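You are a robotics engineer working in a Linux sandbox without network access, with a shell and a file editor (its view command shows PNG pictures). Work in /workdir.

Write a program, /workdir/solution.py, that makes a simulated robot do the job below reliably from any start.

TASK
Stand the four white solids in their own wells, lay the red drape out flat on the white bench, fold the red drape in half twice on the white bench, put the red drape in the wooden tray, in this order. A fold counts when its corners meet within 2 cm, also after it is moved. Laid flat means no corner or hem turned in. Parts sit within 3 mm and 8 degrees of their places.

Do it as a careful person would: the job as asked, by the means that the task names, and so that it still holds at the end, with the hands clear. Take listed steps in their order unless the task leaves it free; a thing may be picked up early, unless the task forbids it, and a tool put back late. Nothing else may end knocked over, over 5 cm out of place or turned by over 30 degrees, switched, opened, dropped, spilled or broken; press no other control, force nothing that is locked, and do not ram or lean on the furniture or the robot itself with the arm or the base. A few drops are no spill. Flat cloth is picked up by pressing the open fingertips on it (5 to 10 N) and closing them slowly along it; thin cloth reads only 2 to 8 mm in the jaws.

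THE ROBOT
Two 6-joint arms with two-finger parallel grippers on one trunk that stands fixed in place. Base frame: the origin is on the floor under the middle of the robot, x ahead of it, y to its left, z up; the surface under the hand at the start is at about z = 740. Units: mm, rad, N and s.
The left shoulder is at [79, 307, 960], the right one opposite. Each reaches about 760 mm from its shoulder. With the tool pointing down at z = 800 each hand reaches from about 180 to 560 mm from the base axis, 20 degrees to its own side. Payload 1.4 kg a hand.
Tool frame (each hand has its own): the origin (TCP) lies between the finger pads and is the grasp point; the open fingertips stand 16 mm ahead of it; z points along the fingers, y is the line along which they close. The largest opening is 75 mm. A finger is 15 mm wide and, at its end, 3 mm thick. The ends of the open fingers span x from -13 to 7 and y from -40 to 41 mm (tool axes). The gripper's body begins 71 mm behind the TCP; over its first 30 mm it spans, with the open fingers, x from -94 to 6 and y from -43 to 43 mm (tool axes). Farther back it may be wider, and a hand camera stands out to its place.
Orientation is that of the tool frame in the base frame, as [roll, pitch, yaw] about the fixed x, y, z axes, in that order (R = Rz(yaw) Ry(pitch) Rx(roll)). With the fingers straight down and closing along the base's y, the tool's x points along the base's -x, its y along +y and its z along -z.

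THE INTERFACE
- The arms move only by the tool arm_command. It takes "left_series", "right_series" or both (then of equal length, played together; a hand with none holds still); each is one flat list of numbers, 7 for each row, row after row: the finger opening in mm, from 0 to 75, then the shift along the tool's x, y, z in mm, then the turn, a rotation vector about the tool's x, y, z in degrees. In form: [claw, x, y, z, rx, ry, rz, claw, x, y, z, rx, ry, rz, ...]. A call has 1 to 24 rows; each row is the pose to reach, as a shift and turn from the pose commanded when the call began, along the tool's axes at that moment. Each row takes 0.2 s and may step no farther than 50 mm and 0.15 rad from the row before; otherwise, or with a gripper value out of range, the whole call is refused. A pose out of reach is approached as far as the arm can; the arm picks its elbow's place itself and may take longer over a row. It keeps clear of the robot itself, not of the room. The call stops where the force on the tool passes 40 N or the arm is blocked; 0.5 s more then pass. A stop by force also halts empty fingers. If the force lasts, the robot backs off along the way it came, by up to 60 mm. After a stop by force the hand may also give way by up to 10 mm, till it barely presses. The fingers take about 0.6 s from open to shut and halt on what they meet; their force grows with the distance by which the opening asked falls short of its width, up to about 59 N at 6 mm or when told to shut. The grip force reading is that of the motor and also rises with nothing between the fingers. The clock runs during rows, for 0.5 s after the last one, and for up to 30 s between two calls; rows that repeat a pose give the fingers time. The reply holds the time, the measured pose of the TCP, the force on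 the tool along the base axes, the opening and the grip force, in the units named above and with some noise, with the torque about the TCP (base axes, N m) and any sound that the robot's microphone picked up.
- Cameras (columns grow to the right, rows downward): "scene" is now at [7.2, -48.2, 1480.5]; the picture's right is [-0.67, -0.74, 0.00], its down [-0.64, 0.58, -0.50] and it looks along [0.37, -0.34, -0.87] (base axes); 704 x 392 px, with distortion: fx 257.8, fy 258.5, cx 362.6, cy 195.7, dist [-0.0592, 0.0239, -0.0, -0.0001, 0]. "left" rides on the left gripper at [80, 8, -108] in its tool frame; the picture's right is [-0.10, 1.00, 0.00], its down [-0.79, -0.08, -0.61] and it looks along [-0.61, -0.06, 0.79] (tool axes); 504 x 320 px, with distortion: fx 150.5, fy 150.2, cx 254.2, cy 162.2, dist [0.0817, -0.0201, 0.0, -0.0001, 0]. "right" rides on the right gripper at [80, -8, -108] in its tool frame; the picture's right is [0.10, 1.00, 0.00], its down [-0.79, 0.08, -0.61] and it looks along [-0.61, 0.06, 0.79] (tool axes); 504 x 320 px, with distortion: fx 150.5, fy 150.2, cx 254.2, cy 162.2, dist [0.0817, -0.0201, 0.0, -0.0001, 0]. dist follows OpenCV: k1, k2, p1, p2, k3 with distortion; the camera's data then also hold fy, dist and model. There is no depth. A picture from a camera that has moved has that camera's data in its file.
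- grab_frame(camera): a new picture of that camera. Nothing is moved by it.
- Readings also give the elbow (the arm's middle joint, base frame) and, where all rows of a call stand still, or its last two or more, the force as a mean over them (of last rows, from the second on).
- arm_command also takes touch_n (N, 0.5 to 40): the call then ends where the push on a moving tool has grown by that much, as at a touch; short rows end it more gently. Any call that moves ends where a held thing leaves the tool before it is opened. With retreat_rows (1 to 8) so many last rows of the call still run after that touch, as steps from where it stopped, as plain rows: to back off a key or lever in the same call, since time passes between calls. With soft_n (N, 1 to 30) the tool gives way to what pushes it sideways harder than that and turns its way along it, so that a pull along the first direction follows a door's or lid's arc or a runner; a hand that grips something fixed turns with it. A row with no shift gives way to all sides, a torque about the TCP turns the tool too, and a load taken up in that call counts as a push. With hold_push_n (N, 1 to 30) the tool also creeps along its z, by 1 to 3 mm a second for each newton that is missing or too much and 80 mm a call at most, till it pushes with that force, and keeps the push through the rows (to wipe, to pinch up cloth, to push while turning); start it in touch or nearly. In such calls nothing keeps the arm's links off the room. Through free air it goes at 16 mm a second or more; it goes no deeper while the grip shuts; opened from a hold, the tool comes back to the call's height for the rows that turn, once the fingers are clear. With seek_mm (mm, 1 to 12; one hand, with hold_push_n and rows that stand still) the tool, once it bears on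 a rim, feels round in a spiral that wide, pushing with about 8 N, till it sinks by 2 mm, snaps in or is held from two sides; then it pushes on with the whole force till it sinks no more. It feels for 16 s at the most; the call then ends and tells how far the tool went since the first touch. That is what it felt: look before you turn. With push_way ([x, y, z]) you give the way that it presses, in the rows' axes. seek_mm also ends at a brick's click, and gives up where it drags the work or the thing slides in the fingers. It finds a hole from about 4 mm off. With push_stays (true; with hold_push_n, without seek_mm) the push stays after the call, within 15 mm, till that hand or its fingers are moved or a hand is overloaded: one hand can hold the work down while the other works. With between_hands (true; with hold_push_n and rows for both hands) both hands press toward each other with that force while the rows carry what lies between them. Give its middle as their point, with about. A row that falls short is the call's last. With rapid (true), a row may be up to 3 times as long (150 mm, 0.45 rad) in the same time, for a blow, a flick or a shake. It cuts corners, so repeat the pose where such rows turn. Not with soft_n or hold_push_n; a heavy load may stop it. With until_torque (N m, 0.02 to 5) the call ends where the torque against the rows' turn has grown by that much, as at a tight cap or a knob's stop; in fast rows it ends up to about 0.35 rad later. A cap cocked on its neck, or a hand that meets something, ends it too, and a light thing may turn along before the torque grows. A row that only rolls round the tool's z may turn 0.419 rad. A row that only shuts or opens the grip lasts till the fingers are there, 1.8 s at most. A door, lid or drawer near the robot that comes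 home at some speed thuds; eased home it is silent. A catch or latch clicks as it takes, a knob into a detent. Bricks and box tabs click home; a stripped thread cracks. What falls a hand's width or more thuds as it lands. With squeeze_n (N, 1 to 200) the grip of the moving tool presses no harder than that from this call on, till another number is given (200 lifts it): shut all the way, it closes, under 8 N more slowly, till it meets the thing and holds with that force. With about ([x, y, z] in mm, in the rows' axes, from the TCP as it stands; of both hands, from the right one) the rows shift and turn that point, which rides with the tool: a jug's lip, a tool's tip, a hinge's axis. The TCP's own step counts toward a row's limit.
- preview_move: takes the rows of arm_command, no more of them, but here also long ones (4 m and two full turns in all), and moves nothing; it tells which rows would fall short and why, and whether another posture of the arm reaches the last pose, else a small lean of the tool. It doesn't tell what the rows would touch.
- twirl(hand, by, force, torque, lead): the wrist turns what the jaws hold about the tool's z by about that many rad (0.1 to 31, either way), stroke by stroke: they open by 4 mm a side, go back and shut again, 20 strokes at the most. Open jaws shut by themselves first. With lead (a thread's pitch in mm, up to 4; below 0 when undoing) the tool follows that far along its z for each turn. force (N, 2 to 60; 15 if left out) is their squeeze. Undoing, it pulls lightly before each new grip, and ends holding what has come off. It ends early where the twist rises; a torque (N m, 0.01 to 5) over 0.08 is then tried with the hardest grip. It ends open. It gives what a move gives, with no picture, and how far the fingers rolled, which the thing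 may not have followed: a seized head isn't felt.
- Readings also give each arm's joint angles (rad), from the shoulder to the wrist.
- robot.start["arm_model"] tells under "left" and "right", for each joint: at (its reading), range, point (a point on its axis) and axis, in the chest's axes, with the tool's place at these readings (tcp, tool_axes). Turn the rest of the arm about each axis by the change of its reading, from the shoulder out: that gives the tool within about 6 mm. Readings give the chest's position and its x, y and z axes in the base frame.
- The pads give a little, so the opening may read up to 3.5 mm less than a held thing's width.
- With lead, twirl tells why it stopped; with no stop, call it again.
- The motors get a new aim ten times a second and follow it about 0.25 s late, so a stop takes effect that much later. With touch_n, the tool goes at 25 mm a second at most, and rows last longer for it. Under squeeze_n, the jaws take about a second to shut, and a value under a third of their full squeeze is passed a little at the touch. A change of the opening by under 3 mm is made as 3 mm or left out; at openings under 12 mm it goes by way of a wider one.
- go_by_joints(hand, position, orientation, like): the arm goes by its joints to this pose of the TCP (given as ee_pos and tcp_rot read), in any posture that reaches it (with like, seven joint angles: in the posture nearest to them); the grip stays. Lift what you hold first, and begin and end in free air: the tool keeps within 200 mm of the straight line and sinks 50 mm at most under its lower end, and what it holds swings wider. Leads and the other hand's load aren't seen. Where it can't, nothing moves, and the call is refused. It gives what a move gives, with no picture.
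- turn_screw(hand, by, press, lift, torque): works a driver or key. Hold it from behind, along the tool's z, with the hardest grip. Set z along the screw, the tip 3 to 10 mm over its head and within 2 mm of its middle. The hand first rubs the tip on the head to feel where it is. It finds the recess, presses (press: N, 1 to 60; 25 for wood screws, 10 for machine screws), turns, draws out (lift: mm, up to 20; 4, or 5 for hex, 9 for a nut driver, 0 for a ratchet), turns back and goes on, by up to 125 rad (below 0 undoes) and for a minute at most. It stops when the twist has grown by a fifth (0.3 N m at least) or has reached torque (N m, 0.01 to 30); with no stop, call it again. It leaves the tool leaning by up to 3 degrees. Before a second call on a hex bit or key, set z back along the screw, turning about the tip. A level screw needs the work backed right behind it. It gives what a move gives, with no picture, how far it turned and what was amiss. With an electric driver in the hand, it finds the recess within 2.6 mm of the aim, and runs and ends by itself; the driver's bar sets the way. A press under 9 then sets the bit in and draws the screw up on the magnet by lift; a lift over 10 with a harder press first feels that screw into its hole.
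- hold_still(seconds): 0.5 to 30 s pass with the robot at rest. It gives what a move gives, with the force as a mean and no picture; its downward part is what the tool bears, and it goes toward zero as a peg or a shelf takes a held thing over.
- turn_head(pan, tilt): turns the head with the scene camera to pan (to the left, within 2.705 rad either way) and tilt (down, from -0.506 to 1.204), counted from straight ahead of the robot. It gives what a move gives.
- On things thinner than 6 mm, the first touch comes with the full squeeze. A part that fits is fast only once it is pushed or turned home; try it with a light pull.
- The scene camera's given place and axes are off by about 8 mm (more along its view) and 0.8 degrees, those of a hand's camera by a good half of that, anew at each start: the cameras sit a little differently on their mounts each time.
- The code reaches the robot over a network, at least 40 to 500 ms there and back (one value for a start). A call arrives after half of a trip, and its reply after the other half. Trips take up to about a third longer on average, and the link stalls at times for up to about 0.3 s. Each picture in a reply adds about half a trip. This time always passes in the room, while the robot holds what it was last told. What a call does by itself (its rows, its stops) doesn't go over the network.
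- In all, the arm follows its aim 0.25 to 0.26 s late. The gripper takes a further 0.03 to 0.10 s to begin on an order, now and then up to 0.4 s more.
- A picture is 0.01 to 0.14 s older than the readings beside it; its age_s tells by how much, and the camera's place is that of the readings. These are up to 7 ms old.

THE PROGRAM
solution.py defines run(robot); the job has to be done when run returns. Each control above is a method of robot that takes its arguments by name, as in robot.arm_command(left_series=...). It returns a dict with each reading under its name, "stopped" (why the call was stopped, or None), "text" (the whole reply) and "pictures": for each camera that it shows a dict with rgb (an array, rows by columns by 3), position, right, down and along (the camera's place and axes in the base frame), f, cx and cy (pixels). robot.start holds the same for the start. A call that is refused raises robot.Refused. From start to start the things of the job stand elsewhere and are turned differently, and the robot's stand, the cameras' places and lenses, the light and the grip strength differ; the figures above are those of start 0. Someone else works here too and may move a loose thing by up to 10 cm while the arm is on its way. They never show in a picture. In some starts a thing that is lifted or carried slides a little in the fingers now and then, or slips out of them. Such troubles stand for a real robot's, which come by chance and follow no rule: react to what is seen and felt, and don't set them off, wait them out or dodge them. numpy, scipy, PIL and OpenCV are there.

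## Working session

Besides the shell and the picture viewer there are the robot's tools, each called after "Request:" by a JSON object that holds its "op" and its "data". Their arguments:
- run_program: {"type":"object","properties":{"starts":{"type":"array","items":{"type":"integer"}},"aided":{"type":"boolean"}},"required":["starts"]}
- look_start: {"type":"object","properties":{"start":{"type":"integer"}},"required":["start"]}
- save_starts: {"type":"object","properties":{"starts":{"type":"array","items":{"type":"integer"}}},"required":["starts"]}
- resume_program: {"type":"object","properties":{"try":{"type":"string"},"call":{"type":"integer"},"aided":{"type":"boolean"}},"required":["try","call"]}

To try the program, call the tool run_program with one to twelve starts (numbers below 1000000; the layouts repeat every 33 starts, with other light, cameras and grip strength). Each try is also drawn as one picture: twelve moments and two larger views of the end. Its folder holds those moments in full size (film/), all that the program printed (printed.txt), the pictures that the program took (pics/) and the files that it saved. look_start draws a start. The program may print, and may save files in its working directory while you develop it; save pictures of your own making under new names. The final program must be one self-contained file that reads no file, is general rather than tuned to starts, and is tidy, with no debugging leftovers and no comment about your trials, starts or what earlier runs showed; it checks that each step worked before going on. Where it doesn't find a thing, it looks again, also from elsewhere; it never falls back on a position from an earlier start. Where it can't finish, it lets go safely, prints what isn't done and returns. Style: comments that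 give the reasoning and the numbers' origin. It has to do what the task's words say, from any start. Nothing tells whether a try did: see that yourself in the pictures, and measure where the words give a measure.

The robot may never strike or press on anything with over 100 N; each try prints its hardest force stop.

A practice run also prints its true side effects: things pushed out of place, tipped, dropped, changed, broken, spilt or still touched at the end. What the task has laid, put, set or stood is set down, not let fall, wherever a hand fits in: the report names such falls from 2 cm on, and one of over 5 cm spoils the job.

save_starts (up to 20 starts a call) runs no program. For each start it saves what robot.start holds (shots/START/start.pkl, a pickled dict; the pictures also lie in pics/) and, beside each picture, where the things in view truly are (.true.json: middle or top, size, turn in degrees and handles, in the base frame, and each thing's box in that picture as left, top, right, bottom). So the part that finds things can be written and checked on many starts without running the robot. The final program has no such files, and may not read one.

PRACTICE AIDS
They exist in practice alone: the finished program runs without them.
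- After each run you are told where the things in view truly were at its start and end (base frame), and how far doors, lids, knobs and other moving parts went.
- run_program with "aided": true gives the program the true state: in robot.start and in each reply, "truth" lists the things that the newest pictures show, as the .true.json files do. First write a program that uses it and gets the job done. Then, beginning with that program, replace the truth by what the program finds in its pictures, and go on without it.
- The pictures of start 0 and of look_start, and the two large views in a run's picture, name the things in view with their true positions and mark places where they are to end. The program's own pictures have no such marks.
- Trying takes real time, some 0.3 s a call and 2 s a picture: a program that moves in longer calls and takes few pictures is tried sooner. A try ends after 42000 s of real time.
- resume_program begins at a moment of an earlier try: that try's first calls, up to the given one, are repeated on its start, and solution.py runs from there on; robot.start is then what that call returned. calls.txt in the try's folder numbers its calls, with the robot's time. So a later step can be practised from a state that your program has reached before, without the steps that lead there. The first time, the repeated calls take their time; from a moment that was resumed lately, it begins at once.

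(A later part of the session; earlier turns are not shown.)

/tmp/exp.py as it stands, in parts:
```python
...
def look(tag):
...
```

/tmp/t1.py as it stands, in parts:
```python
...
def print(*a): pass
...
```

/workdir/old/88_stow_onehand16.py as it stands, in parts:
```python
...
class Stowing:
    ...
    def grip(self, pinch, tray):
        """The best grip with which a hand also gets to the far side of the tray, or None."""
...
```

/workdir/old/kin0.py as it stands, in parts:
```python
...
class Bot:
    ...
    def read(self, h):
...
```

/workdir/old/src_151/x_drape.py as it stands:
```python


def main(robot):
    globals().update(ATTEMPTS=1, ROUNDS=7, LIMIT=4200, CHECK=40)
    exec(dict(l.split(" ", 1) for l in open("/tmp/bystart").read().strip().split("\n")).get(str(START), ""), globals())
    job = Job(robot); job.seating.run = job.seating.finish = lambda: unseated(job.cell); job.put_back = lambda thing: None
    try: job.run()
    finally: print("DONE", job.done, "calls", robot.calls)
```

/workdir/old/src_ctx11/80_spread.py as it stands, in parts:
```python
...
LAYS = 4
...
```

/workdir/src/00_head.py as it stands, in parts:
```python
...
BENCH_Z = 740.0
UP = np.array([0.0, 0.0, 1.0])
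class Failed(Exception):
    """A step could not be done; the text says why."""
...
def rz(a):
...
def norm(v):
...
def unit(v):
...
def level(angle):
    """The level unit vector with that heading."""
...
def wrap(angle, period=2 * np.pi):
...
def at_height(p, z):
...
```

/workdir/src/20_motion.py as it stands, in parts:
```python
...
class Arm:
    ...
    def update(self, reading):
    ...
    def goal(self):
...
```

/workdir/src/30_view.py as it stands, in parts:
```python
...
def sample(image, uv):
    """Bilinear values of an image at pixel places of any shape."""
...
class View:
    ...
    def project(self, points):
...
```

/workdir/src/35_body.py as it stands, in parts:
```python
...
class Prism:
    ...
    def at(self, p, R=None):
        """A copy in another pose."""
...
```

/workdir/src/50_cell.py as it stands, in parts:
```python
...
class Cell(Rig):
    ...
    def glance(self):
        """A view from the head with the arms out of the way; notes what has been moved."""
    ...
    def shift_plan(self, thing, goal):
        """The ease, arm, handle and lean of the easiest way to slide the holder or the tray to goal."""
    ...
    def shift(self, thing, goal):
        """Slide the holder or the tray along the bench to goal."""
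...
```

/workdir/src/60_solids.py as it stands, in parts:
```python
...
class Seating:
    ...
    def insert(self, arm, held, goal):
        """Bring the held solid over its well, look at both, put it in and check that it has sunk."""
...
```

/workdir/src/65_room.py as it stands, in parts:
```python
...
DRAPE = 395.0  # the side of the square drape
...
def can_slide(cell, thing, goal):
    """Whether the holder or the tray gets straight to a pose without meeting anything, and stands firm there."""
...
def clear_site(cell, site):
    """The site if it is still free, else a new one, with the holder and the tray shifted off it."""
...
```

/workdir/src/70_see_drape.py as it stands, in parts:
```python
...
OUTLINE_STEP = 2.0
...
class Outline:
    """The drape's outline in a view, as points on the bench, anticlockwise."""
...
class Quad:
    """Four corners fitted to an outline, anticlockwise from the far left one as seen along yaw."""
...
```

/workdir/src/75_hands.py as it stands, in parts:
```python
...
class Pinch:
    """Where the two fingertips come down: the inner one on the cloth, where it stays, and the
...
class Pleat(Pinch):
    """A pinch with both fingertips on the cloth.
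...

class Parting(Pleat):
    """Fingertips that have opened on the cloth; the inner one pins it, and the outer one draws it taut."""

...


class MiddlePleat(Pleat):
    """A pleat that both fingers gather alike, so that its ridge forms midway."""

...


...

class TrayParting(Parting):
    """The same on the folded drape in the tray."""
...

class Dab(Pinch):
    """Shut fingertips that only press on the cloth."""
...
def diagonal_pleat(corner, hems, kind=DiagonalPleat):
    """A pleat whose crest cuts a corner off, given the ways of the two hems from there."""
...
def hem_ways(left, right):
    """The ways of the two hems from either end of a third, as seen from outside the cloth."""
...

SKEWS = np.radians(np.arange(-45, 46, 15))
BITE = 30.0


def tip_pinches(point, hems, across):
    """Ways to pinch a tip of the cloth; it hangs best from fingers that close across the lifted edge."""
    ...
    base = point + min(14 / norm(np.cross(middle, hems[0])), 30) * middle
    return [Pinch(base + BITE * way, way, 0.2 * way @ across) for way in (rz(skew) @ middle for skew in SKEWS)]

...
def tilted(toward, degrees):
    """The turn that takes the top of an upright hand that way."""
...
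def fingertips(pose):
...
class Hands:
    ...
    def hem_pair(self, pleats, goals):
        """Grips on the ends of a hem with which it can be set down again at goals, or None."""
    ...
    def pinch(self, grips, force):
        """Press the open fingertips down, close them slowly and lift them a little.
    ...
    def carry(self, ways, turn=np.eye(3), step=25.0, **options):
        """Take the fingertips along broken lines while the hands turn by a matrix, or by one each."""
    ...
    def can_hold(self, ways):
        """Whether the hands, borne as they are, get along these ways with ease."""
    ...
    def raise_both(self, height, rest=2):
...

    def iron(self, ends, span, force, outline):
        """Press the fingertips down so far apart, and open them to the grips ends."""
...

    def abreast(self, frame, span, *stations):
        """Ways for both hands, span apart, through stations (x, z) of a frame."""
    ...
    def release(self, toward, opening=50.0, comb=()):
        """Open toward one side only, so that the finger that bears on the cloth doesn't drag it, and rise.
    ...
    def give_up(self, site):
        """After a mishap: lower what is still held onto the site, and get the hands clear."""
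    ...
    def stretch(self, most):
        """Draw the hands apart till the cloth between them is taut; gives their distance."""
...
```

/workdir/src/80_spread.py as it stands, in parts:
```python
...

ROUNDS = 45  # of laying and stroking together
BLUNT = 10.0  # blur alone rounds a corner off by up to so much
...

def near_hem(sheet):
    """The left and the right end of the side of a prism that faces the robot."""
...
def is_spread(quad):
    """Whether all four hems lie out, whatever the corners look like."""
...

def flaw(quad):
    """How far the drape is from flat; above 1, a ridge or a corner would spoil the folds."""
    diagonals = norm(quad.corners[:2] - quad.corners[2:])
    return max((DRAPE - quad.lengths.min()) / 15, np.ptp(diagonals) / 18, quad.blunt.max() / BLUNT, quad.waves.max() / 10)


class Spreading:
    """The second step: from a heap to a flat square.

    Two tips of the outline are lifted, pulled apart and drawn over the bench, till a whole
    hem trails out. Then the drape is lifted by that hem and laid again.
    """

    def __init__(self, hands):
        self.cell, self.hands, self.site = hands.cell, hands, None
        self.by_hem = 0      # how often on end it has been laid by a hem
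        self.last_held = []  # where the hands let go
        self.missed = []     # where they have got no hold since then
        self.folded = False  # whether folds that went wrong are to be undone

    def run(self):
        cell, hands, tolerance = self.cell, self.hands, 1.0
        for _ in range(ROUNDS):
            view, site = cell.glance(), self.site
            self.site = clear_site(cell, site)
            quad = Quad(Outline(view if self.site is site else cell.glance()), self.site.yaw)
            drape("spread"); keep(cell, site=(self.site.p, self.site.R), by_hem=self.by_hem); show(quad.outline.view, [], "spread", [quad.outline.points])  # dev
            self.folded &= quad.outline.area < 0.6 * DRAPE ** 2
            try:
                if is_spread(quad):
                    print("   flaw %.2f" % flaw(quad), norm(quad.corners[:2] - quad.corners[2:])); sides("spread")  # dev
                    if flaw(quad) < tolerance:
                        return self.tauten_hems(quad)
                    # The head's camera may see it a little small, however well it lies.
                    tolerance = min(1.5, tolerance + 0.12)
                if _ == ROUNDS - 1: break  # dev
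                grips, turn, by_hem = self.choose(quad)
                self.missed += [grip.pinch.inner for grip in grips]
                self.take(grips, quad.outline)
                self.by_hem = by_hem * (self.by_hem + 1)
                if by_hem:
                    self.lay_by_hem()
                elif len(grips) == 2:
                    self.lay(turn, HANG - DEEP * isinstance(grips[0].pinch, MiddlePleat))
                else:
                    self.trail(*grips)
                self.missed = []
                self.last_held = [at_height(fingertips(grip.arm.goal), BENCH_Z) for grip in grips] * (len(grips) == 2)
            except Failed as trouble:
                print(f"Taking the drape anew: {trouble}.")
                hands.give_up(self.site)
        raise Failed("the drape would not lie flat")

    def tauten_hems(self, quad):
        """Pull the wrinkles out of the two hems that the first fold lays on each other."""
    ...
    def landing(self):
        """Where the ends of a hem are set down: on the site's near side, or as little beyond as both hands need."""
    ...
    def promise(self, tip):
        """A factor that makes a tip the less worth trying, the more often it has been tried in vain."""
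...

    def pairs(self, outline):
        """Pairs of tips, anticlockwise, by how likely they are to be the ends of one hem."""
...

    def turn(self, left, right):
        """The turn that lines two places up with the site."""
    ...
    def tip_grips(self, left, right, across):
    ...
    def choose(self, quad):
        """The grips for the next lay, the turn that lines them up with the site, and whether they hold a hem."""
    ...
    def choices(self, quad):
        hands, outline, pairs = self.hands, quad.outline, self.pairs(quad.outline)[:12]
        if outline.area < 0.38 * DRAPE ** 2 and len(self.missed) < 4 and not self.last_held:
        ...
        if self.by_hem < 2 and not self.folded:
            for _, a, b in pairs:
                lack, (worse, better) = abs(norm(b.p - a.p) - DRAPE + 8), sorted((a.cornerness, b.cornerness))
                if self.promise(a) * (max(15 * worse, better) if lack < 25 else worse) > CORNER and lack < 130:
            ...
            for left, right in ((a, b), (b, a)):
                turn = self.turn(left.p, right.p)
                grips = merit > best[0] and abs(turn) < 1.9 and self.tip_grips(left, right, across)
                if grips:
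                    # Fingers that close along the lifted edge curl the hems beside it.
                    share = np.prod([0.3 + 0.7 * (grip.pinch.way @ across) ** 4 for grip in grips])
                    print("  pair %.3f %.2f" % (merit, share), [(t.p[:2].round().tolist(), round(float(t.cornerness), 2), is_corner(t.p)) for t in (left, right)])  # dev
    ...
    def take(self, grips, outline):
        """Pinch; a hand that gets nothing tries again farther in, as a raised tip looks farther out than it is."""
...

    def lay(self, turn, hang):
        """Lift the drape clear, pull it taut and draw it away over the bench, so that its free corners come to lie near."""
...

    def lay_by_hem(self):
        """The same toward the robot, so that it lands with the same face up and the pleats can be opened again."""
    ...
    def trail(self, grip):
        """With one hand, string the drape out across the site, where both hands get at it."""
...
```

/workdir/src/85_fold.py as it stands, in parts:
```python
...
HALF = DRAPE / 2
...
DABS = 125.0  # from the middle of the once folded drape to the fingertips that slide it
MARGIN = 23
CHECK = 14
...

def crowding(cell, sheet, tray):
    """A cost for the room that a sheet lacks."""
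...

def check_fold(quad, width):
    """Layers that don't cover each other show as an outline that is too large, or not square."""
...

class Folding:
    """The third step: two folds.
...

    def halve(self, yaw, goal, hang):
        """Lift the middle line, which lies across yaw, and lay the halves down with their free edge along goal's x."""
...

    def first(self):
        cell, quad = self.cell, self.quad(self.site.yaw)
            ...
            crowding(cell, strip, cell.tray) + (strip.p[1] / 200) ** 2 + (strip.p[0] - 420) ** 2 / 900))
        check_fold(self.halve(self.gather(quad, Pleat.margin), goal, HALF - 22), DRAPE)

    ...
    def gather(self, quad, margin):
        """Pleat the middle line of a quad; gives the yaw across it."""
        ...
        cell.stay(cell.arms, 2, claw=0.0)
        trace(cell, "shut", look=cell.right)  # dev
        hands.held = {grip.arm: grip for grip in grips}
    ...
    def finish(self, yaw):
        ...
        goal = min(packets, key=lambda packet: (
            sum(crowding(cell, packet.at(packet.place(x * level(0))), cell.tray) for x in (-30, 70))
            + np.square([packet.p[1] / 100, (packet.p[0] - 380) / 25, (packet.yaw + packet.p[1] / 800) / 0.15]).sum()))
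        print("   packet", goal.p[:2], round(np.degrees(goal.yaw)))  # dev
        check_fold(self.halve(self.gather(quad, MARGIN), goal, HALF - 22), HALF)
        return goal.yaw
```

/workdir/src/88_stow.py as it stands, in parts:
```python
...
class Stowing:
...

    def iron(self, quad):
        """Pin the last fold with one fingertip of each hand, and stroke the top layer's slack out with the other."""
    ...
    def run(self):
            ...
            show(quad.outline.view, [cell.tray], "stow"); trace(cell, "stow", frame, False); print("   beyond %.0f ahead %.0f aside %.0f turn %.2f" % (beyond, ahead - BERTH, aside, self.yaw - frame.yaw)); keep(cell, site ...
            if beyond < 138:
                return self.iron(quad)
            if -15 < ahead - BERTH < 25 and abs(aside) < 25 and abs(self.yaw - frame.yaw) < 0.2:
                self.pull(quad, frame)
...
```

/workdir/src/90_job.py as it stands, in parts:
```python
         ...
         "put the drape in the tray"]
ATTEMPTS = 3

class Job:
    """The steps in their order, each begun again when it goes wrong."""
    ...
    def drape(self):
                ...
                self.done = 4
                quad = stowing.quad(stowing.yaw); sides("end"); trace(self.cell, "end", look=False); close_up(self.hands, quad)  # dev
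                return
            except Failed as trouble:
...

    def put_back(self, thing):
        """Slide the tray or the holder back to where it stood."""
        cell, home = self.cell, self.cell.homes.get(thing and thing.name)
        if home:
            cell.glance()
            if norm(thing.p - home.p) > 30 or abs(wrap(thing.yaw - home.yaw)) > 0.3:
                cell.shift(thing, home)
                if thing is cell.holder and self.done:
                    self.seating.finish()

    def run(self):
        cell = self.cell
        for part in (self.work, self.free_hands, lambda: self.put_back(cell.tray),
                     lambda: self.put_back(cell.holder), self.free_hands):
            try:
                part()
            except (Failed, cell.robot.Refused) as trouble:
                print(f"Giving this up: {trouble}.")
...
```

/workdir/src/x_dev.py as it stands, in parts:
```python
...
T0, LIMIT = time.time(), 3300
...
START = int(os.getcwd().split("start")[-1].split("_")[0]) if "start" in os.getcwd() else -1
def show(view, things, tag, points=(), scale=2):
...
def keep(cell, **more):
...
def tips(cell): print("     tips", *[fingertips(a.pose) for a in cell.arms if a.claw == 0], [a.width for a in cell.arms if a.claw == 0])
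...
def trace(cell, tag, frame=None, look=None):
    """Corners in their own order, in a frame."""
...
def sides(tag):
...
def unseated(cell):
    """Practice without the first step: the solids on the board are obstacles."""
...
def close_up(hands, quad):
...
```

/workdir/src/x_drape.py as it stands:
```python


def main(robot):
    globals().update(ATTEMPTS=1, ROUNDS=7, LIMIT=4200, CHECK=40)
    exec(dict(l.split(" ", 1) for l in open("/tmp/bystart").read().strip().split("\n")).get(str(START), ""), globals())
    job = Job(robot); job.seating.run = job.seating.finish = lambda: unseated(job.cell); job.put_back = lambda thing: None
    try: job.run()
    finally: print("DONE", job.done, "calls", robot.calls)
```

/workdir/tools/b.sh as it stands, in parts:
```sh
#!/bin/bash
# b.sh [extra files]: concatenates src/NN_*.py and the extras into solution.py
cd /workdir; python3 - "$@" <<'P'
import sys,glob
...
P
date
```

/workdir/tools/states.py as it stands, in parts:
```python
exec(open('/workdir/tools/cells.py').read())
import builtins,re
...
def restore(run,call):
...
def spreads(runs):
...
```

```bash
cd /workdir; cat > /tmp/e3.py <<'E'
import sys; sys.path.insert(0,'/workdir/tools')
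from sub import *
F='80_spread.py'
between(F,'ROUNDS = 45','def near_hem','''LAYS = 26     # in all; most heaps lie flat after two to five
BLUNT = 11.0  # blur alone rounds a corner off by up to so much
CORNER = 0.3  # from this cornerness on, a tip is taken for one of the drape's own corners
HANG = DRAPE - 28          # how much of the drape hangs from a pinched edge
PLEATED_HANG = DRAPE - 48  # and from a pleated hem
DEEP = 120.0  # so much cloth beyond a grip weighs enough to open its crease in the next lay


''')
between(F,'def flaw(quad)','class Spreading','''def flaw(quad):
    """How far the drape is from flat; above 1, a ridge or a corner would spoil the folds.

    Slack along the sides hides where their middle is. The other two hems can be pulled taut.
    """
    slack, diagonals = DRAPE - quad.lengths, norm(quad.corners[:2] - quad.corners[2:])
    return max(*slack / [16, 30, 16, 30], np.ptp(diagonals) / 30, quad.blunt.max() / BLUNT, quad.waves.max() / 12)


class Edge:
    """A stretch of the outline, anticlockwise from one tip to another."""

    def __init__(self, outline, a, b):
        self.tips, self.span, way = (a, b), norm(b.p - a.p), unit(b.p - a.p)
        self.across = np.cross(UP, way)
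        points = outline.run(a.index, (b.index - a.index) % len(outline.points) * OUTLINE_STEP)
        self.share = len(points) / len(outline.points)
        self.bulge, self.hollow = ((a.p - points) @ self.across).max(), ((points - a.p) @ self.across).max()

    @property
    def likeness(self):
        """How much it looks like a whole hem, from 0 to about 1."""
        straight = 1 / (1 + (self.bulge / 20) ** 2 + (self.hollow / 40) ** 2)
        return np.prod([tip.cornerness + 0.2 for tip in self.tips]) * straight * (1 - abs(1 - self.span / DRAPE)) ** 2

    @property
    def is_hem(self):
        """A hem that is rolled in is shorter than this, and a fold between two corners bulges."""
        return (-45 < self.span - DRAPE < 13 and self.bulge < 22 and self.hollow < 15
                and max(tip.cornerness for tip in self.tips) > CORNER)


''')
between(F,'    def __init__(self, hands):','    def tauten_hems','''    def __init__(self, hands):
        self.cell, self.hands, self.site = hands.cell, hands, None
        self.lays = 0        # how many have been begun
        self.by_hem = 0      # how often on end it has been laid by a hem
        self.last_held = []  # where the hands let go
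        self.missed = []     # where they have got no hold since then
        self.folded = False  # whether folds that went wrong are to be undone

    def run(self):
        cell, hands, tolerance = self.cell, self.hands, 1.0
        while True:
            view, site = cell.glance(), self.site
            self.site = clear_site(cell, site)
            quad = Quad(Outline(view if self.site is site else cell.glance()), self.site.yaw)
            drape("spread"); keep(cell, site=(self.site.p, self.site.R), by_hem=self.by_hem); show(quad.outline.view, [], "spread", [quad.outline.points])  # dev
            self.folded &= quad.outline.area < 0.54 * DRAPE ** 2 and np.median(quad.waves) < 12
            if is_spread(quad): print("   flaw %.2f" % flaw(quad), norm(quad.corners[:2] - quad.corners[2:])); sides("spread")  # dev
            if is_spread(quad) and flaw(quad) < tolerance:
                return self.tauten_hems(quad)
            # The head's camera may see it a little small, however well it lies.
            tolerance = min(1.5, tolerance + 0.1 * is_spread(quad))
            self.lays += 1
            if self.lays > LAYS:
                raise Failed("the drape would not lie flat")
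            try:
                self.lay_anew(quad)
            except Failed as trouble:
                print(f"Taking the drape anew: {trouble}.")
                hands.give_up(self.site)

    def lay_anew(self, quad):
        grips, turn, by_hem = self.choose(quad)
        self.missed += [grip.pinch.inner for grip in grips]
        self.take(grips, quad.outline)
        self.by_hem = by_hem * (self.by_hem + 1)
        if by_hem:
            self.lay_by_hem()
        elif len(grips) == 2:
            self.lay(turn)
        else:
            self.trail(*grips)
        self.missed = []
        self.last_held = [at_height(fingertips(grip.arm.goal), BENCH_Z) for grip in grips] * (len(grips) == 2)

''')
between(F,'    def pairs(self, outline)','    def turn(self','''    def edges(self, outline):
        """Edges with their merits, the one that is likeliest to be a hem first."""
        edges = []
        for a, b in itertools.permutations(outline.tips(), 2):
            edge = Edge(outline, a, b)
            merit = edge.likeness * self.promise(a) * self.promise(b) * self.cell.chance.uniform(0.7, 1)
            # The same grips would only give the same shape again.
            if self.last_held and cdist([a.p, b.p], self.last_held).min(1).max() < 70:
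                merit *= 0.1 + 0.5 * a.cornerness * b.cornerness
            edges += [(merit, edge)] * bool(edge.span > 170 and edge.share < 0.55)
        return sorted(edges, key=first, reverse=True)

''')
sub(F,'pairs = self.hands, quad.outline, self.pairs(quad.outline)[:12]','edges = self.hands, quad.outline, self.edges(quad.outline)[:12]')
between(F,'            for _, a, b in pairs:\n                lack','                turn = self.turn(left.p','''            for a, b in (edge.tips for _, edge in edges if edge.is_hem and self.promise(edge.tips[0]) > 0.1):
                pleats = [diagonal_pleat(tip.p, hems) for tip, hems in zip((a, b), hem_ways(a.p, b.p))]
                yield hands.hem_pair(pleats, self.landing()), self.turn(a.p, b.p), True
        best = 0.0, None, 0.0
        for merit, edge in edges:
            for left, right in itertools.permutations(edge.tips):
''')
sub(F,'self.tip_grips(left, right, across)\n','self.tip_grips(left, right, edge.across)\n')
sub(F,'(grip.pinch.way @ across) ** 4','(grip.pinch.way @ edge.across) ** 4')
between(F,'    def lay(self, turn, hang)','    def lay_by_hem','''    def hang(self):
        """How far the drape hangs down from the fingers, as the head sees it."""
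        view, drops = self.cell.look(), np.arange(0, HANG + 10, 8)
        spots = np.linspace(*(fingertips(arm.pose) for arm in self.cell.arms), 15) - drops[:, None, None] * UP
        show(view, [], "hang", [spots.reshape(-1, 3)[::3]], 1)  # dev
        return drops[sample(view.red, view.project(spots)).any(1)].max(initial=200)

    def lay(self, turn):
        """Lift the drape clear, pull it taut and draw it away over the bench, so that its free corners come to lie near."""
        hands, site = self.hands, self.site
        hands.raise_both(120, rest=0)
        hands.carry(hands.abreast(site, hands.span, (-40, HANG + 45)), rz(turn), step=35)
        span = hands.stretch(560)
        hang = self.hang()
        print("   hangs", hang); trace(self.cell, "hangs", site, False)  # dev
        hands.carry(hands.abreast(site, span, (-190, hang + 22)), rest=4)
        # A way that is longer than the drape drags it a little, which brushes its corners out.
        span = min(span, DRAPE)
        end = next((x for x in np.arange(hang - 130, 130, -25) if hands.can_hold(hands.abreast(site, span, (x, 45)))),
                   min(hang - 130, 130))
        hands.carry(hands.abreast(site, span, (-140, hang - 20), (end - 15, 45), (end, 25)), step=28)
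        hands.release(site.R[:, 0])

''')
F='85_fold.py'
between(F,'MARGIN = 23','def crowding','''MARGIN = 23.0  # from the free hems to the fingers; farther in, the lower layer lies too firmly to buckle
CHECK = 14
# The openings down to which the fingers gather, and their push. The lower of two layers needs
# over 7 N to buckle, and once it has, so much would draw a second fold in.
GATHER = (36.0, 13.0), (20.0, 5.0)
# How far out and up the fingers pass on their way down. It begins shallow, so that
# a corner that hangs ahead is brushed back, not run over.
DESCENT = np.array([(135, 186), (55, 152), (-42, 42), (-62, 20)])


''')
between(F,'    def halve(self','    def first(self','''    def halve(self, yaw, goal, drag):
        """Lift the middle line, which lies across yaw, and lay the halves down with their free edge along goal's x.

        The lowest layer lands with a belly, of which a longer drag over the bench takes out a third of its length.
        """
        cell, hands, height = self.cell, self.hands, HALF + 6
        span = norm(fingertips(cell.left.goal) - fingertips(cell.right.goal))
        hands.raise_both(120, rest=0)
        hands.carry(hands.abreast(goal, span, (150, height)), rz(goal.yaw - yaw), step=20)
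        span = hands.stretch(span + 30)
        while drag > 0 and not hands.can_hold(hands.abreast(goal, span, (150 + drag, height))):
            drag -= 10
        hands.carry(hands.abreast(goal, span, (150 + drag, height)), step=10, rest=4)
        print("   drag", drag); trace(cell, "hang", goal, False)  # dev
        hands.carry(hands.abreast(goal, span, *DESCENT + (drag, 0), (-105, 20)), tilted(-goal.R[:, 0], 45), step=16)
        hands.release(-goal.R[:, 0], 24, np.outer((-20, -45), goal.R[:, 0]) + 12 * UP)
        quad = self.quad(goal.yaw)
        show(quad.outline.view, [], "folded"); trace(cell, "folded", goal, False); keep(cell, site=(self.site.p, self.site.R), yaw=goal.yaw)  # dev
        return quad

''')
sub(F,'self.gather(quad, Pleat.margin), goal, HALF - 22)','self.gather(quad, Pleat.margin), goal, 0)')
sub(F,'self.gather(quad, MARGIN), goal, HALF - 22)','self.gather(quad, MARGIN), goal, 40)')
sub(F,'for x in (-30, 70))','for x in (-30, 85))')
sub(F,'        trace(cell, "shut", look=cell.right)  # dev','        trace(cell, "shut", look=False)  # dev')
F='88_stow.py'
between(F,'    def iron(self, quad)','    def run(self)','')
sub(F,'return self.iron(quad)','return')
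for t in ('over','lifted','drawn'): sub(F,'trace(cell, "%s", frame, cell.right)'%t,'trace(cell, "%s", frame, False)'%t)
F='75_hands.py'
between(F,'class Parting','class MiddlePleat','')
between(F,'class TrayParting','class Dab','')
between(F,'    def iron(self','    def abreast','')
sub(F,'''SKEWS = np.radians(np.arange(-45, 46, 15))
BITE = 30.0


''','')
sub(F,'''    return [Pinch(base + BITE * way, way, 0.2 * way @ across) for way in (rz(skew) @ middle for skew in SKEWS)]''','''    ways = [rz(np.radians(skew)) @ middle for skew in range(-45, 46, 15)]
    return [Pinch(base + 30 * way, way, 0.2 * way @ across) for way in ways]''')
F='90_job.py'
between(F,'    def put_back','    def run(self)','''    def put_back(self, thing):
        """Slide the tray or the holder back to where it stood, or up to 25 mm short of it if that is easier."""
        cell, home = self.cell, self.cell.homes.get(thing and thing.name)
        if not home:
            return
        cell.glance()
        for short in 25, 10, 0:
            print("   from home", thing.name, (thing.p - home.p)[:2], round(np.degrees(wrap(thing.yaw - home.yaw))))  # dev
            if norm(thing.p - home.p) < 36 and abs(wrap(thing.yaw - home.yaw)) < 0.35:
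                break
            goals = [home] + [home.at(home.p + short * level(way)) for way in np.arange(8) * np.pi / 4]
            cell.shift(thing, max(goals, key=lambda goal: min(cell.shift_plan(thing, goal)[0], 0.4)
                                  - 0.05 * (goal is not home) + can_slide(cell, thing, goal)))
            if thing is cell.holder and self.done:
                self.seating.finish()

''')
sub(F,'''                quad = stowing.quad(stowing.yaw); sides("end"); trace(self.cell, "end", look=False); close_up(self.hands, quad)  # dev
''','''                sides("end"); again(self)  # dev
''')
E
python3 /tmp/e3.py; sed -n 1,20p src/00_head.py; grep -n "siegelslopes" src/*.py; sed -n '/^class Seating/,$p' src/60_solids.py
```

```text
"""Seat four solids in their wells, then spread, fold and stow a drape."""
import copy
import itertools
import re

import cv2
import numpy as np
from scipy.optimize import least_squares
from scipy.spatial.distance import cdist
from scipy.spatial.transform import Rotation
from scipy.stats import siegelslopes

BENCH_Z = 740.0
UP = np.array([0.0, 0.0, 1.0])


class Failed(Exception):
    """A step could not be done; the text says why."""


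src/00_head.py:11:from scipy.stats import siegelslopes
class Seating:
    """The first step: each solid into its well."""

    def __init__(self, cell):
        self.cell = cell
        self.faint = set()  # the names of the solids that a hand's camera has missed although they were there
        self.relayed = set()

    def run(self):
        cell = self.cell
        self.locate(SOLIDS, [cell.board.p], 190)
        # Beyond 660 mm a well takes a lean so flat that the hand's camera meets the bench.
        beyond = norm((cell.holder.p - cell.nearest_arm(cell.holder.p).shoulder)[:2]) + 54 - 660
        if beyond > 0:
            self.fetch_holder(np.clip(beyond + 15, 25, 70))
        self.finish()

    def finish(self):
        """Go on till every solid is seen to sit in its well."""
        cell = self.cell
        for _ in range(20):
            if len(cell.seated) == len(SOLIDS):
                self.check()
                if len(cell.seated) == len(SOLIDS):
                    return
            self.next_move()
        raise Failed("the solids would not all go into their wells")

    def others(self, *solids):
        """What may hide a part of these solids."""
        names = [solid.name for solid in solids]
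        return [other for other in (self.cell.holder, *self.cell.solids.values()) if other.name not in names]

    def locate(self, shapes, places, radius):
        """Look for solids round one place after the other, then at the likeliest one from new sides."""
        cell, views, found = self.cell, [[] for _ in places], [[(0.0, None)] for _ in places]

        def weakest(i):
            return min(map(first, found[i]))

        for visit in range(len(places) + 2):
            i = visit if visit < len(places) else max(range(len(places)), key=weakest)
            views[i] += cell.inspect(cell.nearest_arm(places[i]), at_height(places[i], BENCH_Z + 35), 260, 5)
            floors = [0.0, HOLDER.height] if len(shapes) == 1 and cell.holder.gap(places[i]) < radius else [0.0]
            if views[i]:
                found[i] = find_solids(shapes, views[i], places[i], radius, floors, self.others(*shapes))
                print("locate", places[i][:2], *["%.2f %s" % (s, (miss(b) or "")[9:]) for s, b in found[i]])  # dev
            # The more views agree, the less likely is a fit by chance.
            if weakest(i) > (0.45 if visit == i else 0.3):
                break
        best = max(range(len(places)), key=weakest)
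        if weakest(best) < 0.2:
            raise Failed("a solid is nowhere to be seen")
        cell.solids.update({solid.name: solid for _, solid in found[best]})

    def search(self, solid, last_seen):
        """Find a solid again: where the bench looks changed from the head, or on the way that it went."""
        cell, way = self.cell, np.array([solid.p, last_seen + 1]) * [1, 1, 0]
        cell.seated.discard(solid.name)
        view = cell.glance()
        ratio = np.log((view.grey + 0.05) / (cell.first_glance.grey + 0.05))
        changed = (abs(ratio - np.median(ratio)) > 0.08) & view.white & view.open & cell.first_glance.open
        change = cv2.GaussianBlur(from_above(view, changed, BENCH_Z + 15), (0, 0), 20 / MAP_STEP)
        change[cell.edge_gap(MAP) < 10] = 0
        for known in [other.p for other in self.others(solid, HOLDER)] + cell.vacated:
            change[norm((MAP - known)[..., :2]) < 55] = 0
        change /= 1 + (segment_distance(MAP, *way) / 200) ** 2
        places = []
        while change.max() > 0.08 and len(places) < 3:
            places.append(MAP[np.unravel_index(change.argmax(), change.shape)])
            print("search", solid.name, places[-1], "%.2f" % change.max())  # dev
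            change[norm(MAP - places[-1]) < 120] = 0
        for place in np.linspace(*way, 5):
            places += [place] * all(norm(place - p) > 100 for p in places)
        places.sort(key=lambda place: segment_distance(place, *way) > 110)
        self.locate([solid], [at_height(p, BENCH_Z + 20) for p in places], 120)
        if norm(cell.solids[solid.name].p - solid.p) < 10:
            self.faint.add(solid.name)

    def easiest(self, arm, solid, lean, spare):
        """Which of a solid's twins is the easiest to hold with that lean and spare opening."""
        cell, balls = self.cell, hand_balls(solid.across + spare)
        obstacles = cell.obstacles(but=solid)
        # Judged 3 mm higher: it does no harm if the fingertips touch down beside the solid.
        return max(((cell.ease(arm, *grip_pose(twin.raised(3), lean), balls, obstacles), twin)
                    for twin in solid.twins()), key=first)

    def plan(self, solid, goal):
        """The ease, arm, lean and twins of the easiest way to bring solid to goal in one grip."""
        plans = [(-np.inf,)]
        for arm in self.cell.arms:
            for lean in [0.0] if solid.name == BALL.name else LEANS:
                put, end = self.easiest(arm, goal, lean, 12)
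                if put > max(plans, key=first)[0]:
                    take, start = self.easiest(arm, solid, lean, 22)
                    plans.append((min(take, put), arm, lean, start, end))
        return max(plans, key=first)

    def relay(self, solid, goal):
        """A plan that stands the solid on a free spot from where one grip gets it to goal."""
        cell, plans = self.cell, [(-np.inf,)]
        spots = (MAP[::14, ::14] + (BENCH_Z + 5) * UP).reshape(-1, 3)
        room = np.min([thing.gap(spots) for thing in cell.obstacles()] + [cell.edge_gap(spots)], 0)
        spots = spots[(room > 60) & (spots[:, 0] > 240)]
        shoulders = [cell.nearest_arm(p).shoulder for p in (solid.p, goal.p)]
        strain = np.max([abs(norm(spots - shoulder) - 450) for shoulder in shoulders], 0)
        for spot in spots[np.argsort(strain)[:12]]:
            facing = heading(spot - shoulders[1]) + cell.chance.uniform(-0.4, 0.4)
            stand = solid.at(at_height(spot, BENCH_Z + solid.height / 2), rz(facing))
            ease, *way = self.plan(solid, stand)
            plans.append((min(ease, self.plan(stand, goal)[0]), *way))
            if plans[-1][0] > 3 * EASY:
                break
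        return max(plans, key=first)

    def next_move(self):
        cell = self.cell
        waiting = [solid for solid in cell.solids.values() if solid.name not in cell.seated]
        for solid in waiting:
            goal = seated_pose(solid, cell.holder)
            ways = [(*self.plan(solid, goal), self.insert)]
            # A ball that is put down may roll away.
            if ways[0][0] < EASY or ways[0][0] < 2 * EASY and solid.name not in (BALL.name, *self.relayed):
                ways.append((*self.relay(solid, goal), self.set_down))
                self.relayed.add(solid.name)
            ease, *way = max(ways, key=first)
            print(solid.name, way[-1].__name__, ["%.2f" % w[0] for w in ways], way[1:] and (way[0].hand, round(np.degrees(way[1]))), "call", SPY[0].calls)  # dev
            if ease > EASY:
                return self.transfer(*way)
        self.fetch_holder(40)

    def fetch_holder(self, distance):
        """Pull the holder toward the nearer arm, by the way that leaves it the most room."""
        cell = self.cell
        toward = heading(cell.nearest_arm(cell.holder.p).shoulder - cell.holder.p)
        goals = [cell.holder.at(cell.holder.p + distance / np.cos(aside) * level(toward + aside))
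                 for aside in (0, -0.3, 0.3, -0.6, 0.6)]
        loose = [thing for thing in cell.obstacles(but=HOLDER) if thing.name not in cell.seated]
        cell.shift(cell.holder, max(goals, key=lambda goal: min(15, room_round(goal, loose))))

    def transfer(self, arm, lean, start, end, finish):
        """Move one solid; after a mishap, put it back or find out where it has got to."""
        cell, held = self.cell, None
        cell.park([other for other in cell.arms if other is not arm])
        try:
            start, held = self.take(arm, start, lean)
            try:
                cell.move(arm, *grip_pose(start.raised(LIFT), lean), step=15, rest=0)
                finish(arm, held, end)
                cell.vacated.append(start.p)
            except Failed as trouble:
                if not holds(arm, held):
                    raise
                print(f"Putting the {start.name} back: {trouble}.")
                self.set_down(arm, held, start)
                cell.glance()
        except Failed as trouble:
            print(f"Looking for the {start.name} again: {trouble}.")
            last_seen = arm.pose[0] if held else start.p
            cell.let_go([arm], OPEN)
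            self.search(start, last_seen)

    def take(self, arm, solid, lean):
        """Look at a solid again on the way down and grip it; gives its pose, and that in the hand."""
        cell, others, views = self.cell, self.others(solid), []
        cell.travel(arm, *grip_pose(solid.raised(LIFT), lean), claw=solid.across + 22, rest=3)
        for height in (35, 10):
            views.append(cell.look(arm))
            fit = fit_solid(solid, views, others, (5, 5, 1.5, 0, 0, 0.04))
            print("   look", solid.name, "%.2f" % solid_score(fit, views, others, unseen=0.6)[0], miss(fit))  # dev
            if solid_score(fit, views, others, unseen=0.6)[0] > 0.3:
                solid = fit
            elif solid.name not in self.faint:
                raise Failed("it is not where it was seen")
            cell.move(arm, *grip_pose(solid.raised(height), lean), step=12, rest=3)
            if height == 10 and arm.pose[0][2] > arm.goal[0][2] + 8:
                raise Failed("a finger has landed on it")
            cell.settle([arm])
        cell.move(arm, *grip_pose(solid, lean), step=4, rest=1)
        cell.stay([arm], 4, claw=0.0)
        if not holds(arm, solid):
            raise Failed(f"the fingers read {arm.width:.0f} mm on it")
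        held = solid.within(*arm.pose)
        # The pads have centred it and squared it up.
        return solid, held.at(held.p * [1, 0, 1], tool_turn(0, lean).T)

    def in_hand(self, arm, held):
        """A view from the hand, and the held solid's pose in the hand as that shows it.

        A solid slides downward, if at all. One view hardly tells a turn between
        the pads from a shift, so a turn is believed only if it fits clearly better.
        """
        if not holds(arm, held):
            raise Failed("it has slipped out")
        view = self.cell.look(arm)
        expected = held.carried_by(*view.tool)
        slides = -np.arange(0, 25.0)[:, None] * UP
        scores = solid_score(expected, [view], shifts=slides, blur=1.2) + 0.004 * slides[:, 2]
        slid = fit_solid(expected.at(expected.p + slides[scores.argmax()]), [view], (), (0.7, 0.7, 2, 0, 0, 0))
        fits = [(max(solid_score(slid, [view])[0] + 0.15, 0.62), slid)]
        for angle in np.radians([-30, -15, 0, 15, 30]):
            turned = held.at(held.p - PAD).carried_by(PAD, ry(angle)).carried_by(*view.tool)
            turned = fit_solid(turned, [view], (), (2, 0.3, 2, 0, 0.1, 0), (7, 5, 4, 3, 2, 2), view.tool[1])
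            fits.append((solid_score(turned, [view])[0], turned))
        fit = max(fits, key=first)[1]
        print("   held", np.array([f[0] for f in fits]) * 10, fit.p - expected.p, miss(fit)); show(view, [fit, expected], "held")  # dev
        return view, fit.within(*view.tool)

    def set_down(self, arm, held, goal):
        cell = self.cell
        cell.travel(arm, *held.carrier(goal.raised(LIFT)), CLEAR_Z + 10, rest=3)
        _, held = self.in_hand(arm, held)
        cell.move(arm, *held.carrier(goal.raised(12)), step=15)
        cell.move(arm, *held.carrier(goal), step=3, push=-2 * UP)
        cell.solids[held.name] = goal.at(at_height(held.carried_by(*arm.pose).p, goal.p[2]))
        cell.let_go([arm], held.across + 14)

    def insert(self, arm, held, goal):
        """Bring the held solid over its well, look at both, put it in and check that it has sunk."""
        cell, seat, height = self.cell, goal.within(self.cell.holder.p, self.cell.holder.R), LIFT
        for _ in range(10):
            if cell.ease(arm, *held.carrier(goal.raised(15)), hand_balls(held.across), self.others(held)) < 0:
                raise Failed("its well is out of reach now")
            pose = held.carrier(goal.raised(height))
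            cell.play({arm: arm.swing(*pose, CLEAR_Z + 10) if height == LIFT else arm.line(*pose, 15)}, rest=3)
            view, held = self.in_hand(arm, held)
            if not cell.refind(cell.holder, view, [held.carried_by(*view.tool)]) and height == LIFT:
                cell.glance()
                cell.travel(arm, *pose, CLEAR_Z + 10, rest=0)
            old, goal = goal, seat.carried_by(cell.holder.p, cell.holder.R)
            if norm(goal.p - old.p) > 15:
                height = LIFT
            elif height == LIFT:
                height = WELL_DEPTH + 25
            else:
                self.lower_into_well(arm, held, goal)
                off = held.carried_by(*arm.pose).p - goal.p
                print("   down", off, arm.force)  # dev
                if off[2] < 7 and norm(off[:2]) < 9:
                    cell.solids[held.name] = goal
                    cell.seated.add(held.name)
                    return cell.let_go([arm], held.across + 14)
                height = LIFT
        raise Failed("it does not go into its well")

    def lower_into_well(self, arm, held, goal):
        """Dip a corner of the foot into the well, slide it to the well's corner and stand it up.

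        The well's walls then guide the soft wrist, which can't be aimed to the 1 mm they leave.
        """
        cell = self.cell
        obstacles, balls = cell.obstacles(but=held), hand_balls(held.across)

        def tipped(way, beyond, height, tilt):
            """The tool's pose with the foot's corner at way so far beyond and above the well's."""
            R = turn_matrix(tilt * np.cross(UP, unit(goal.R @ way))) @ goal.R
            foot = way - held.height / 2 * UP
            corner = goal.place(foot + beyond * unit(way)) + (WELL_DEPTH + height) * UP
            return held.carrier(goal.at(corner - R @ foot, R))

        if held.name == BALL.name:
            cell.move(arm, *held.carrier(goal.raised(12)), step=6)
            cell.settle([arm])
        else:
            way = max(held.corners[:held.sides] * [1, 1, 0],
                      key=lambda way: cell.ease(arm, *tipped(way, 0, -5, DIP), balls, obstacles)
                      + cell.chance.uniform(0, 0.1))
            cell.move(arm, *tipped(way, -9, 9, DIP), step=12)
            cell.settle([arm])
            for *stage, side_push in ((-8, -5, DIP, 0), (5, -9, DIP, 1), (3, -WELL_DEPTH, 0, 1)):
                cell.play({arm: arm.line(*tipped(way, *stage), step=8, rows=5)}, rest=0,
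                          push=side_push * unit(goal.R @ way) - 1.5 * UP)
        cell.play({arm: arm.line(*held.carrier(goal), rows=4)}, push=-2 * UP)

    def check(self):
        """Look at the filled holder; a solid that doesn't sit in its well is taken up again."""
        cell = self.cell
        views = cell.inspect(cell.nearest_arm(cell.holder.p), cell.holder.p + 30 * UP, 230, 4)
        holder = fit_solid(cell.holder, views, self.others(HOLDER), (5, 5, 2, 0, 0, 0.05), edges=wood_edges)
        for solid in self.others(HOLDER):
            seat, others = seated_pose(solid, holder), self.others(solid)
            tilt = 0.0 if solid.name == BALL.name else 0.1
            fit = fit_solid(seat, views, others, (3, 3, 3, tilt, tilt, 0))
            print("check", solid.name, "%.2f" % solid_score(fit, views, others, unseen=0.6)[0], fit.p - seat.p, miss(fit))  # dev
            if (solid_score(fit, views, others, unseen=0.6)[0] < 0.2 or norm(fit.p - seat.p) > 6
                    or fit.R[2, 2] < np.cos(np.radians(6))):
                print(f"The {solid.name} does not sit in its well.")
                cell.seated.discard(solid.name)
                cell.solids[solid.name] = fit
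```

```bash
cd /workdir; cat > /tmp/e4.py <<'E'
import sys; sys.path.insert(0,'/workdir/tools')
from sub import *
sub('00_head.py','from scipy.stats import siegelslopes\n','')
F='85_fold.py'
sub(F,'CHECK = 14\n','')
between(F,'def check_fold','class Folding','''def check_fold(quad, width, most=14.0):
    """Layers that don't cover each other show as an outline that is too large, or not square."""
    sides("fold1" if width > HALF else "fold2")  # dev
    excess = abs(quad.lengths - [HALF - 2, width - 1, HALF - 2, width - 1])
    print("   check %.0f" % max(excess.max(), quad.blunt.max(), quad.waves.max()))  # dev
    if max(excess.max(), quad.blunt.max(), quad.waves.max()) > most:
        raise Failed("the corners of the fold do not meet")


''')
sub('88_stow.py','''            if beyond < 138:
                return
''','''            if beyond < 138:
                return check_fold(quad, HALF, 18.0)
''')
sub('90_job.py','ATTEMPTS = 3','ATTEMPTS = 5')
open('/workdir/src/x_drape.py','w').write('''def again(job):
    if START % 2 == 0 and time.time() - T0 < LIMIT - 900: raise Failed("forced")


def main(robot):
    globals().update(LIMIT=4500)
    exec(dict(l.split(" ", 1) for l in open("/tmp/bystart").read().strip().split("\\n")).get(str(START), ""), globals())
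    job = Job(robot); job.seating.run = job.seating.finish = lambda: unseated(job.cell)
    try: job.run()
    finally: print("DONE", job.done, "calls", robot.calls)
''')
open('/workdir/src/x_full.py','w').write('''def again(job): pass


def main(robot):
    globals().update(LIMIT=9000)
    job = Job(robot)
    try: job.run()
    finally: print("DONE", job.done, "calls", robot.calls)
''')
E
python3 /tmp/e4.py; cat /tmp/bystart; echo "999 pass" > /tmp/bystart; sed -n '/def choices/,/def take/p' src/80_spread.py
cat > /tmp/t7.py <<'E'
exec(open('/workdir/tools/states.py').read())
import collections; n=collections.Counter(); t0=time.time()
for run,fs in spreads(['151']):
    out=[]
    for f in fs:
        c,s,v,T=state(run,f); s.last_held=[np.zeros(3)]*(f is not fs[0]); q=Quad(Outline(v),s.site.yaw); own=np.array(T['red drape']['own_corners'],float)*[1,1,0]+BENCH_Z*UP
        if is_spread(q) and flaw(q)<1: out.append('FLAT'); continue
        g,turn,hem=s.choose(q); out.append(('HEM' if hem else type(g[0].pinch).__name__[:6])+':'+''.join(str(norm(own-x.pinch.outer).argmin()) if norm(own-x.pinch.outer).min()<50 else '-' for x in g)+('/%.1f'%turn if abs(turn)>.6 else ''))
    say(run,*out)
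say(time.time()-t0)
E
python3 /tmp/t7.py
```

```text
0 pass
    def choices(self, quad):
        hands, outline, edges = self.hands, quad.outline, self.edges(quad.outline)[:12]
        if outline.area < 0.38 * DRAPE ** 2 and len(self.missed) < 4 and not self.last_held:
            yield from self.heap_grips(outline)
        if is_spread(quad) and len(self.missed) < 4:
            near = quad.corners[1:3]
            if self.by_hem < 3 and quad.blunt.max() < BLUNT:
                tips = near + np.maximum(quad.blunt[1:3, None], 0) * unit(quad.p - near)
                yield hands.hem_pair([diagonal_pleat(*end) for end in zip(tips, hem_ways(*near))], self.landing()), self.turn(*near), True
            # The bench only brushes out the corners that are turned under, so the drape is laid on its other face.
            yield hands.pair(*zip(middle_pleats(*near + DEEP * unit(quad.corners[[0, 3]] - near)))), self.turn(*near), False
        if self.by_hem < 2 and not self.folded:
            for a, b in (edge.tips for _, edge in edges if edge.is_hem and self.promise(edge.tips[0]) > 0.1):
                pleats = [diagonal_pleat(tip.p, hems) for tip, hems in zip((a, b), hem_ways(a.p, b.p))]
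                yield hands.hem_pair(pleats, self.landing()), self.turn(a.p, b.p), True
        best = 0.0, None, 0.0
        for merit, edge in edges:
            for left, right in itertools.permutations(edge.tips):
                turn = self.turn(left.p, right.p)
                grips = merit > best[0] and abs(turn) < 1.9 and self.tip_grips(left, right, edge.across)
                if grips:
                    # Fingers that close along the lifted edge curl the hems beside it.
                    share = np.prod([0.3 + 0.7 * (grip.pinch.way @ edge.across) ** 4 for grip in grips])
                    print("  pair %.3f %.2f" % (merit, share), [(t.p[:2].round().tolist(), round(float(t.cornerness), 2), is_corner(t.p)) for t in (left, right)])  # dev
                    best = max(best, (merit * share * (1 - 0.15 * turn ** 2), grips, turn), key=first)
        yield *best[1:], False
        for tip in sorted(outline.tips(), reverse=True,
                          key=lambda tip: self.promise(tip) * (tip.cornerness + self.cell.chance.uniform(0, 0.5))):
            yield hands.grips(self.cell.nearest_arm(tip.p), tip_pinches(tip.p, tip.hems, np.zeros(3)))[:1], 0.0, False

    def take(self, grips, outline):
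151_start1 Corner:1- Corner:1-/1.2 Corner:0-/0.7 Pinch:1- HEM:03 HEM:03 Pinch:03
151_start10 Corner:1- HEM:03 Middle:-- HEM:12 FLAT
151_start11 Corner:1- Corner:0- Corner:12 Corner:0- Corner:12 Corner:0- Corner:1-
151_start14 Corner:1- HEM:03 FLAT HEM:12 Corner:32 HEM:01 HEM:01
151_start16 Corner:1- Corner:03 Corner:01/-1.2 Pinch:01/-1.2 HEM:32 Middle:-- Corner:--
151_start19 Corner:1- Pinch:10/1.1 Pinch:01/-0.8 HEM:32 Middle:-- HEM:01 FLAT
151_start2 Corner:1- HEM:03 FLAT
151_start3 Corner:1- HEM:03 HEM:03 FLAT FLAT HEM:12 Middle:--
151_start5 Corner:1- HEM:03 HEM:03 Corner:03 HEM:03 Middle:-- HEM:12
151_start6 Corner:1- Corner:03 Pinch:12 HEM:03 Middle:-- HEM:12 Pinch:2-
151_start7 Pinch:1- Pinch:10/0.6 Corner:2- Middle:-- HEM:10 Pinch:12/-1.7 FLAT
151_start9 Corner:1- HEM:03 Corner:12 Corner:1- Corner:12/1.5 Pinch:-2 Pinch:--
26.842763662338257
```

```bash
cd /workdir; tools/b.sh x_dev.py x_drape.py
```

```text
3242 lines
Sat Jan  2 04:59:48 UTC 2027
```

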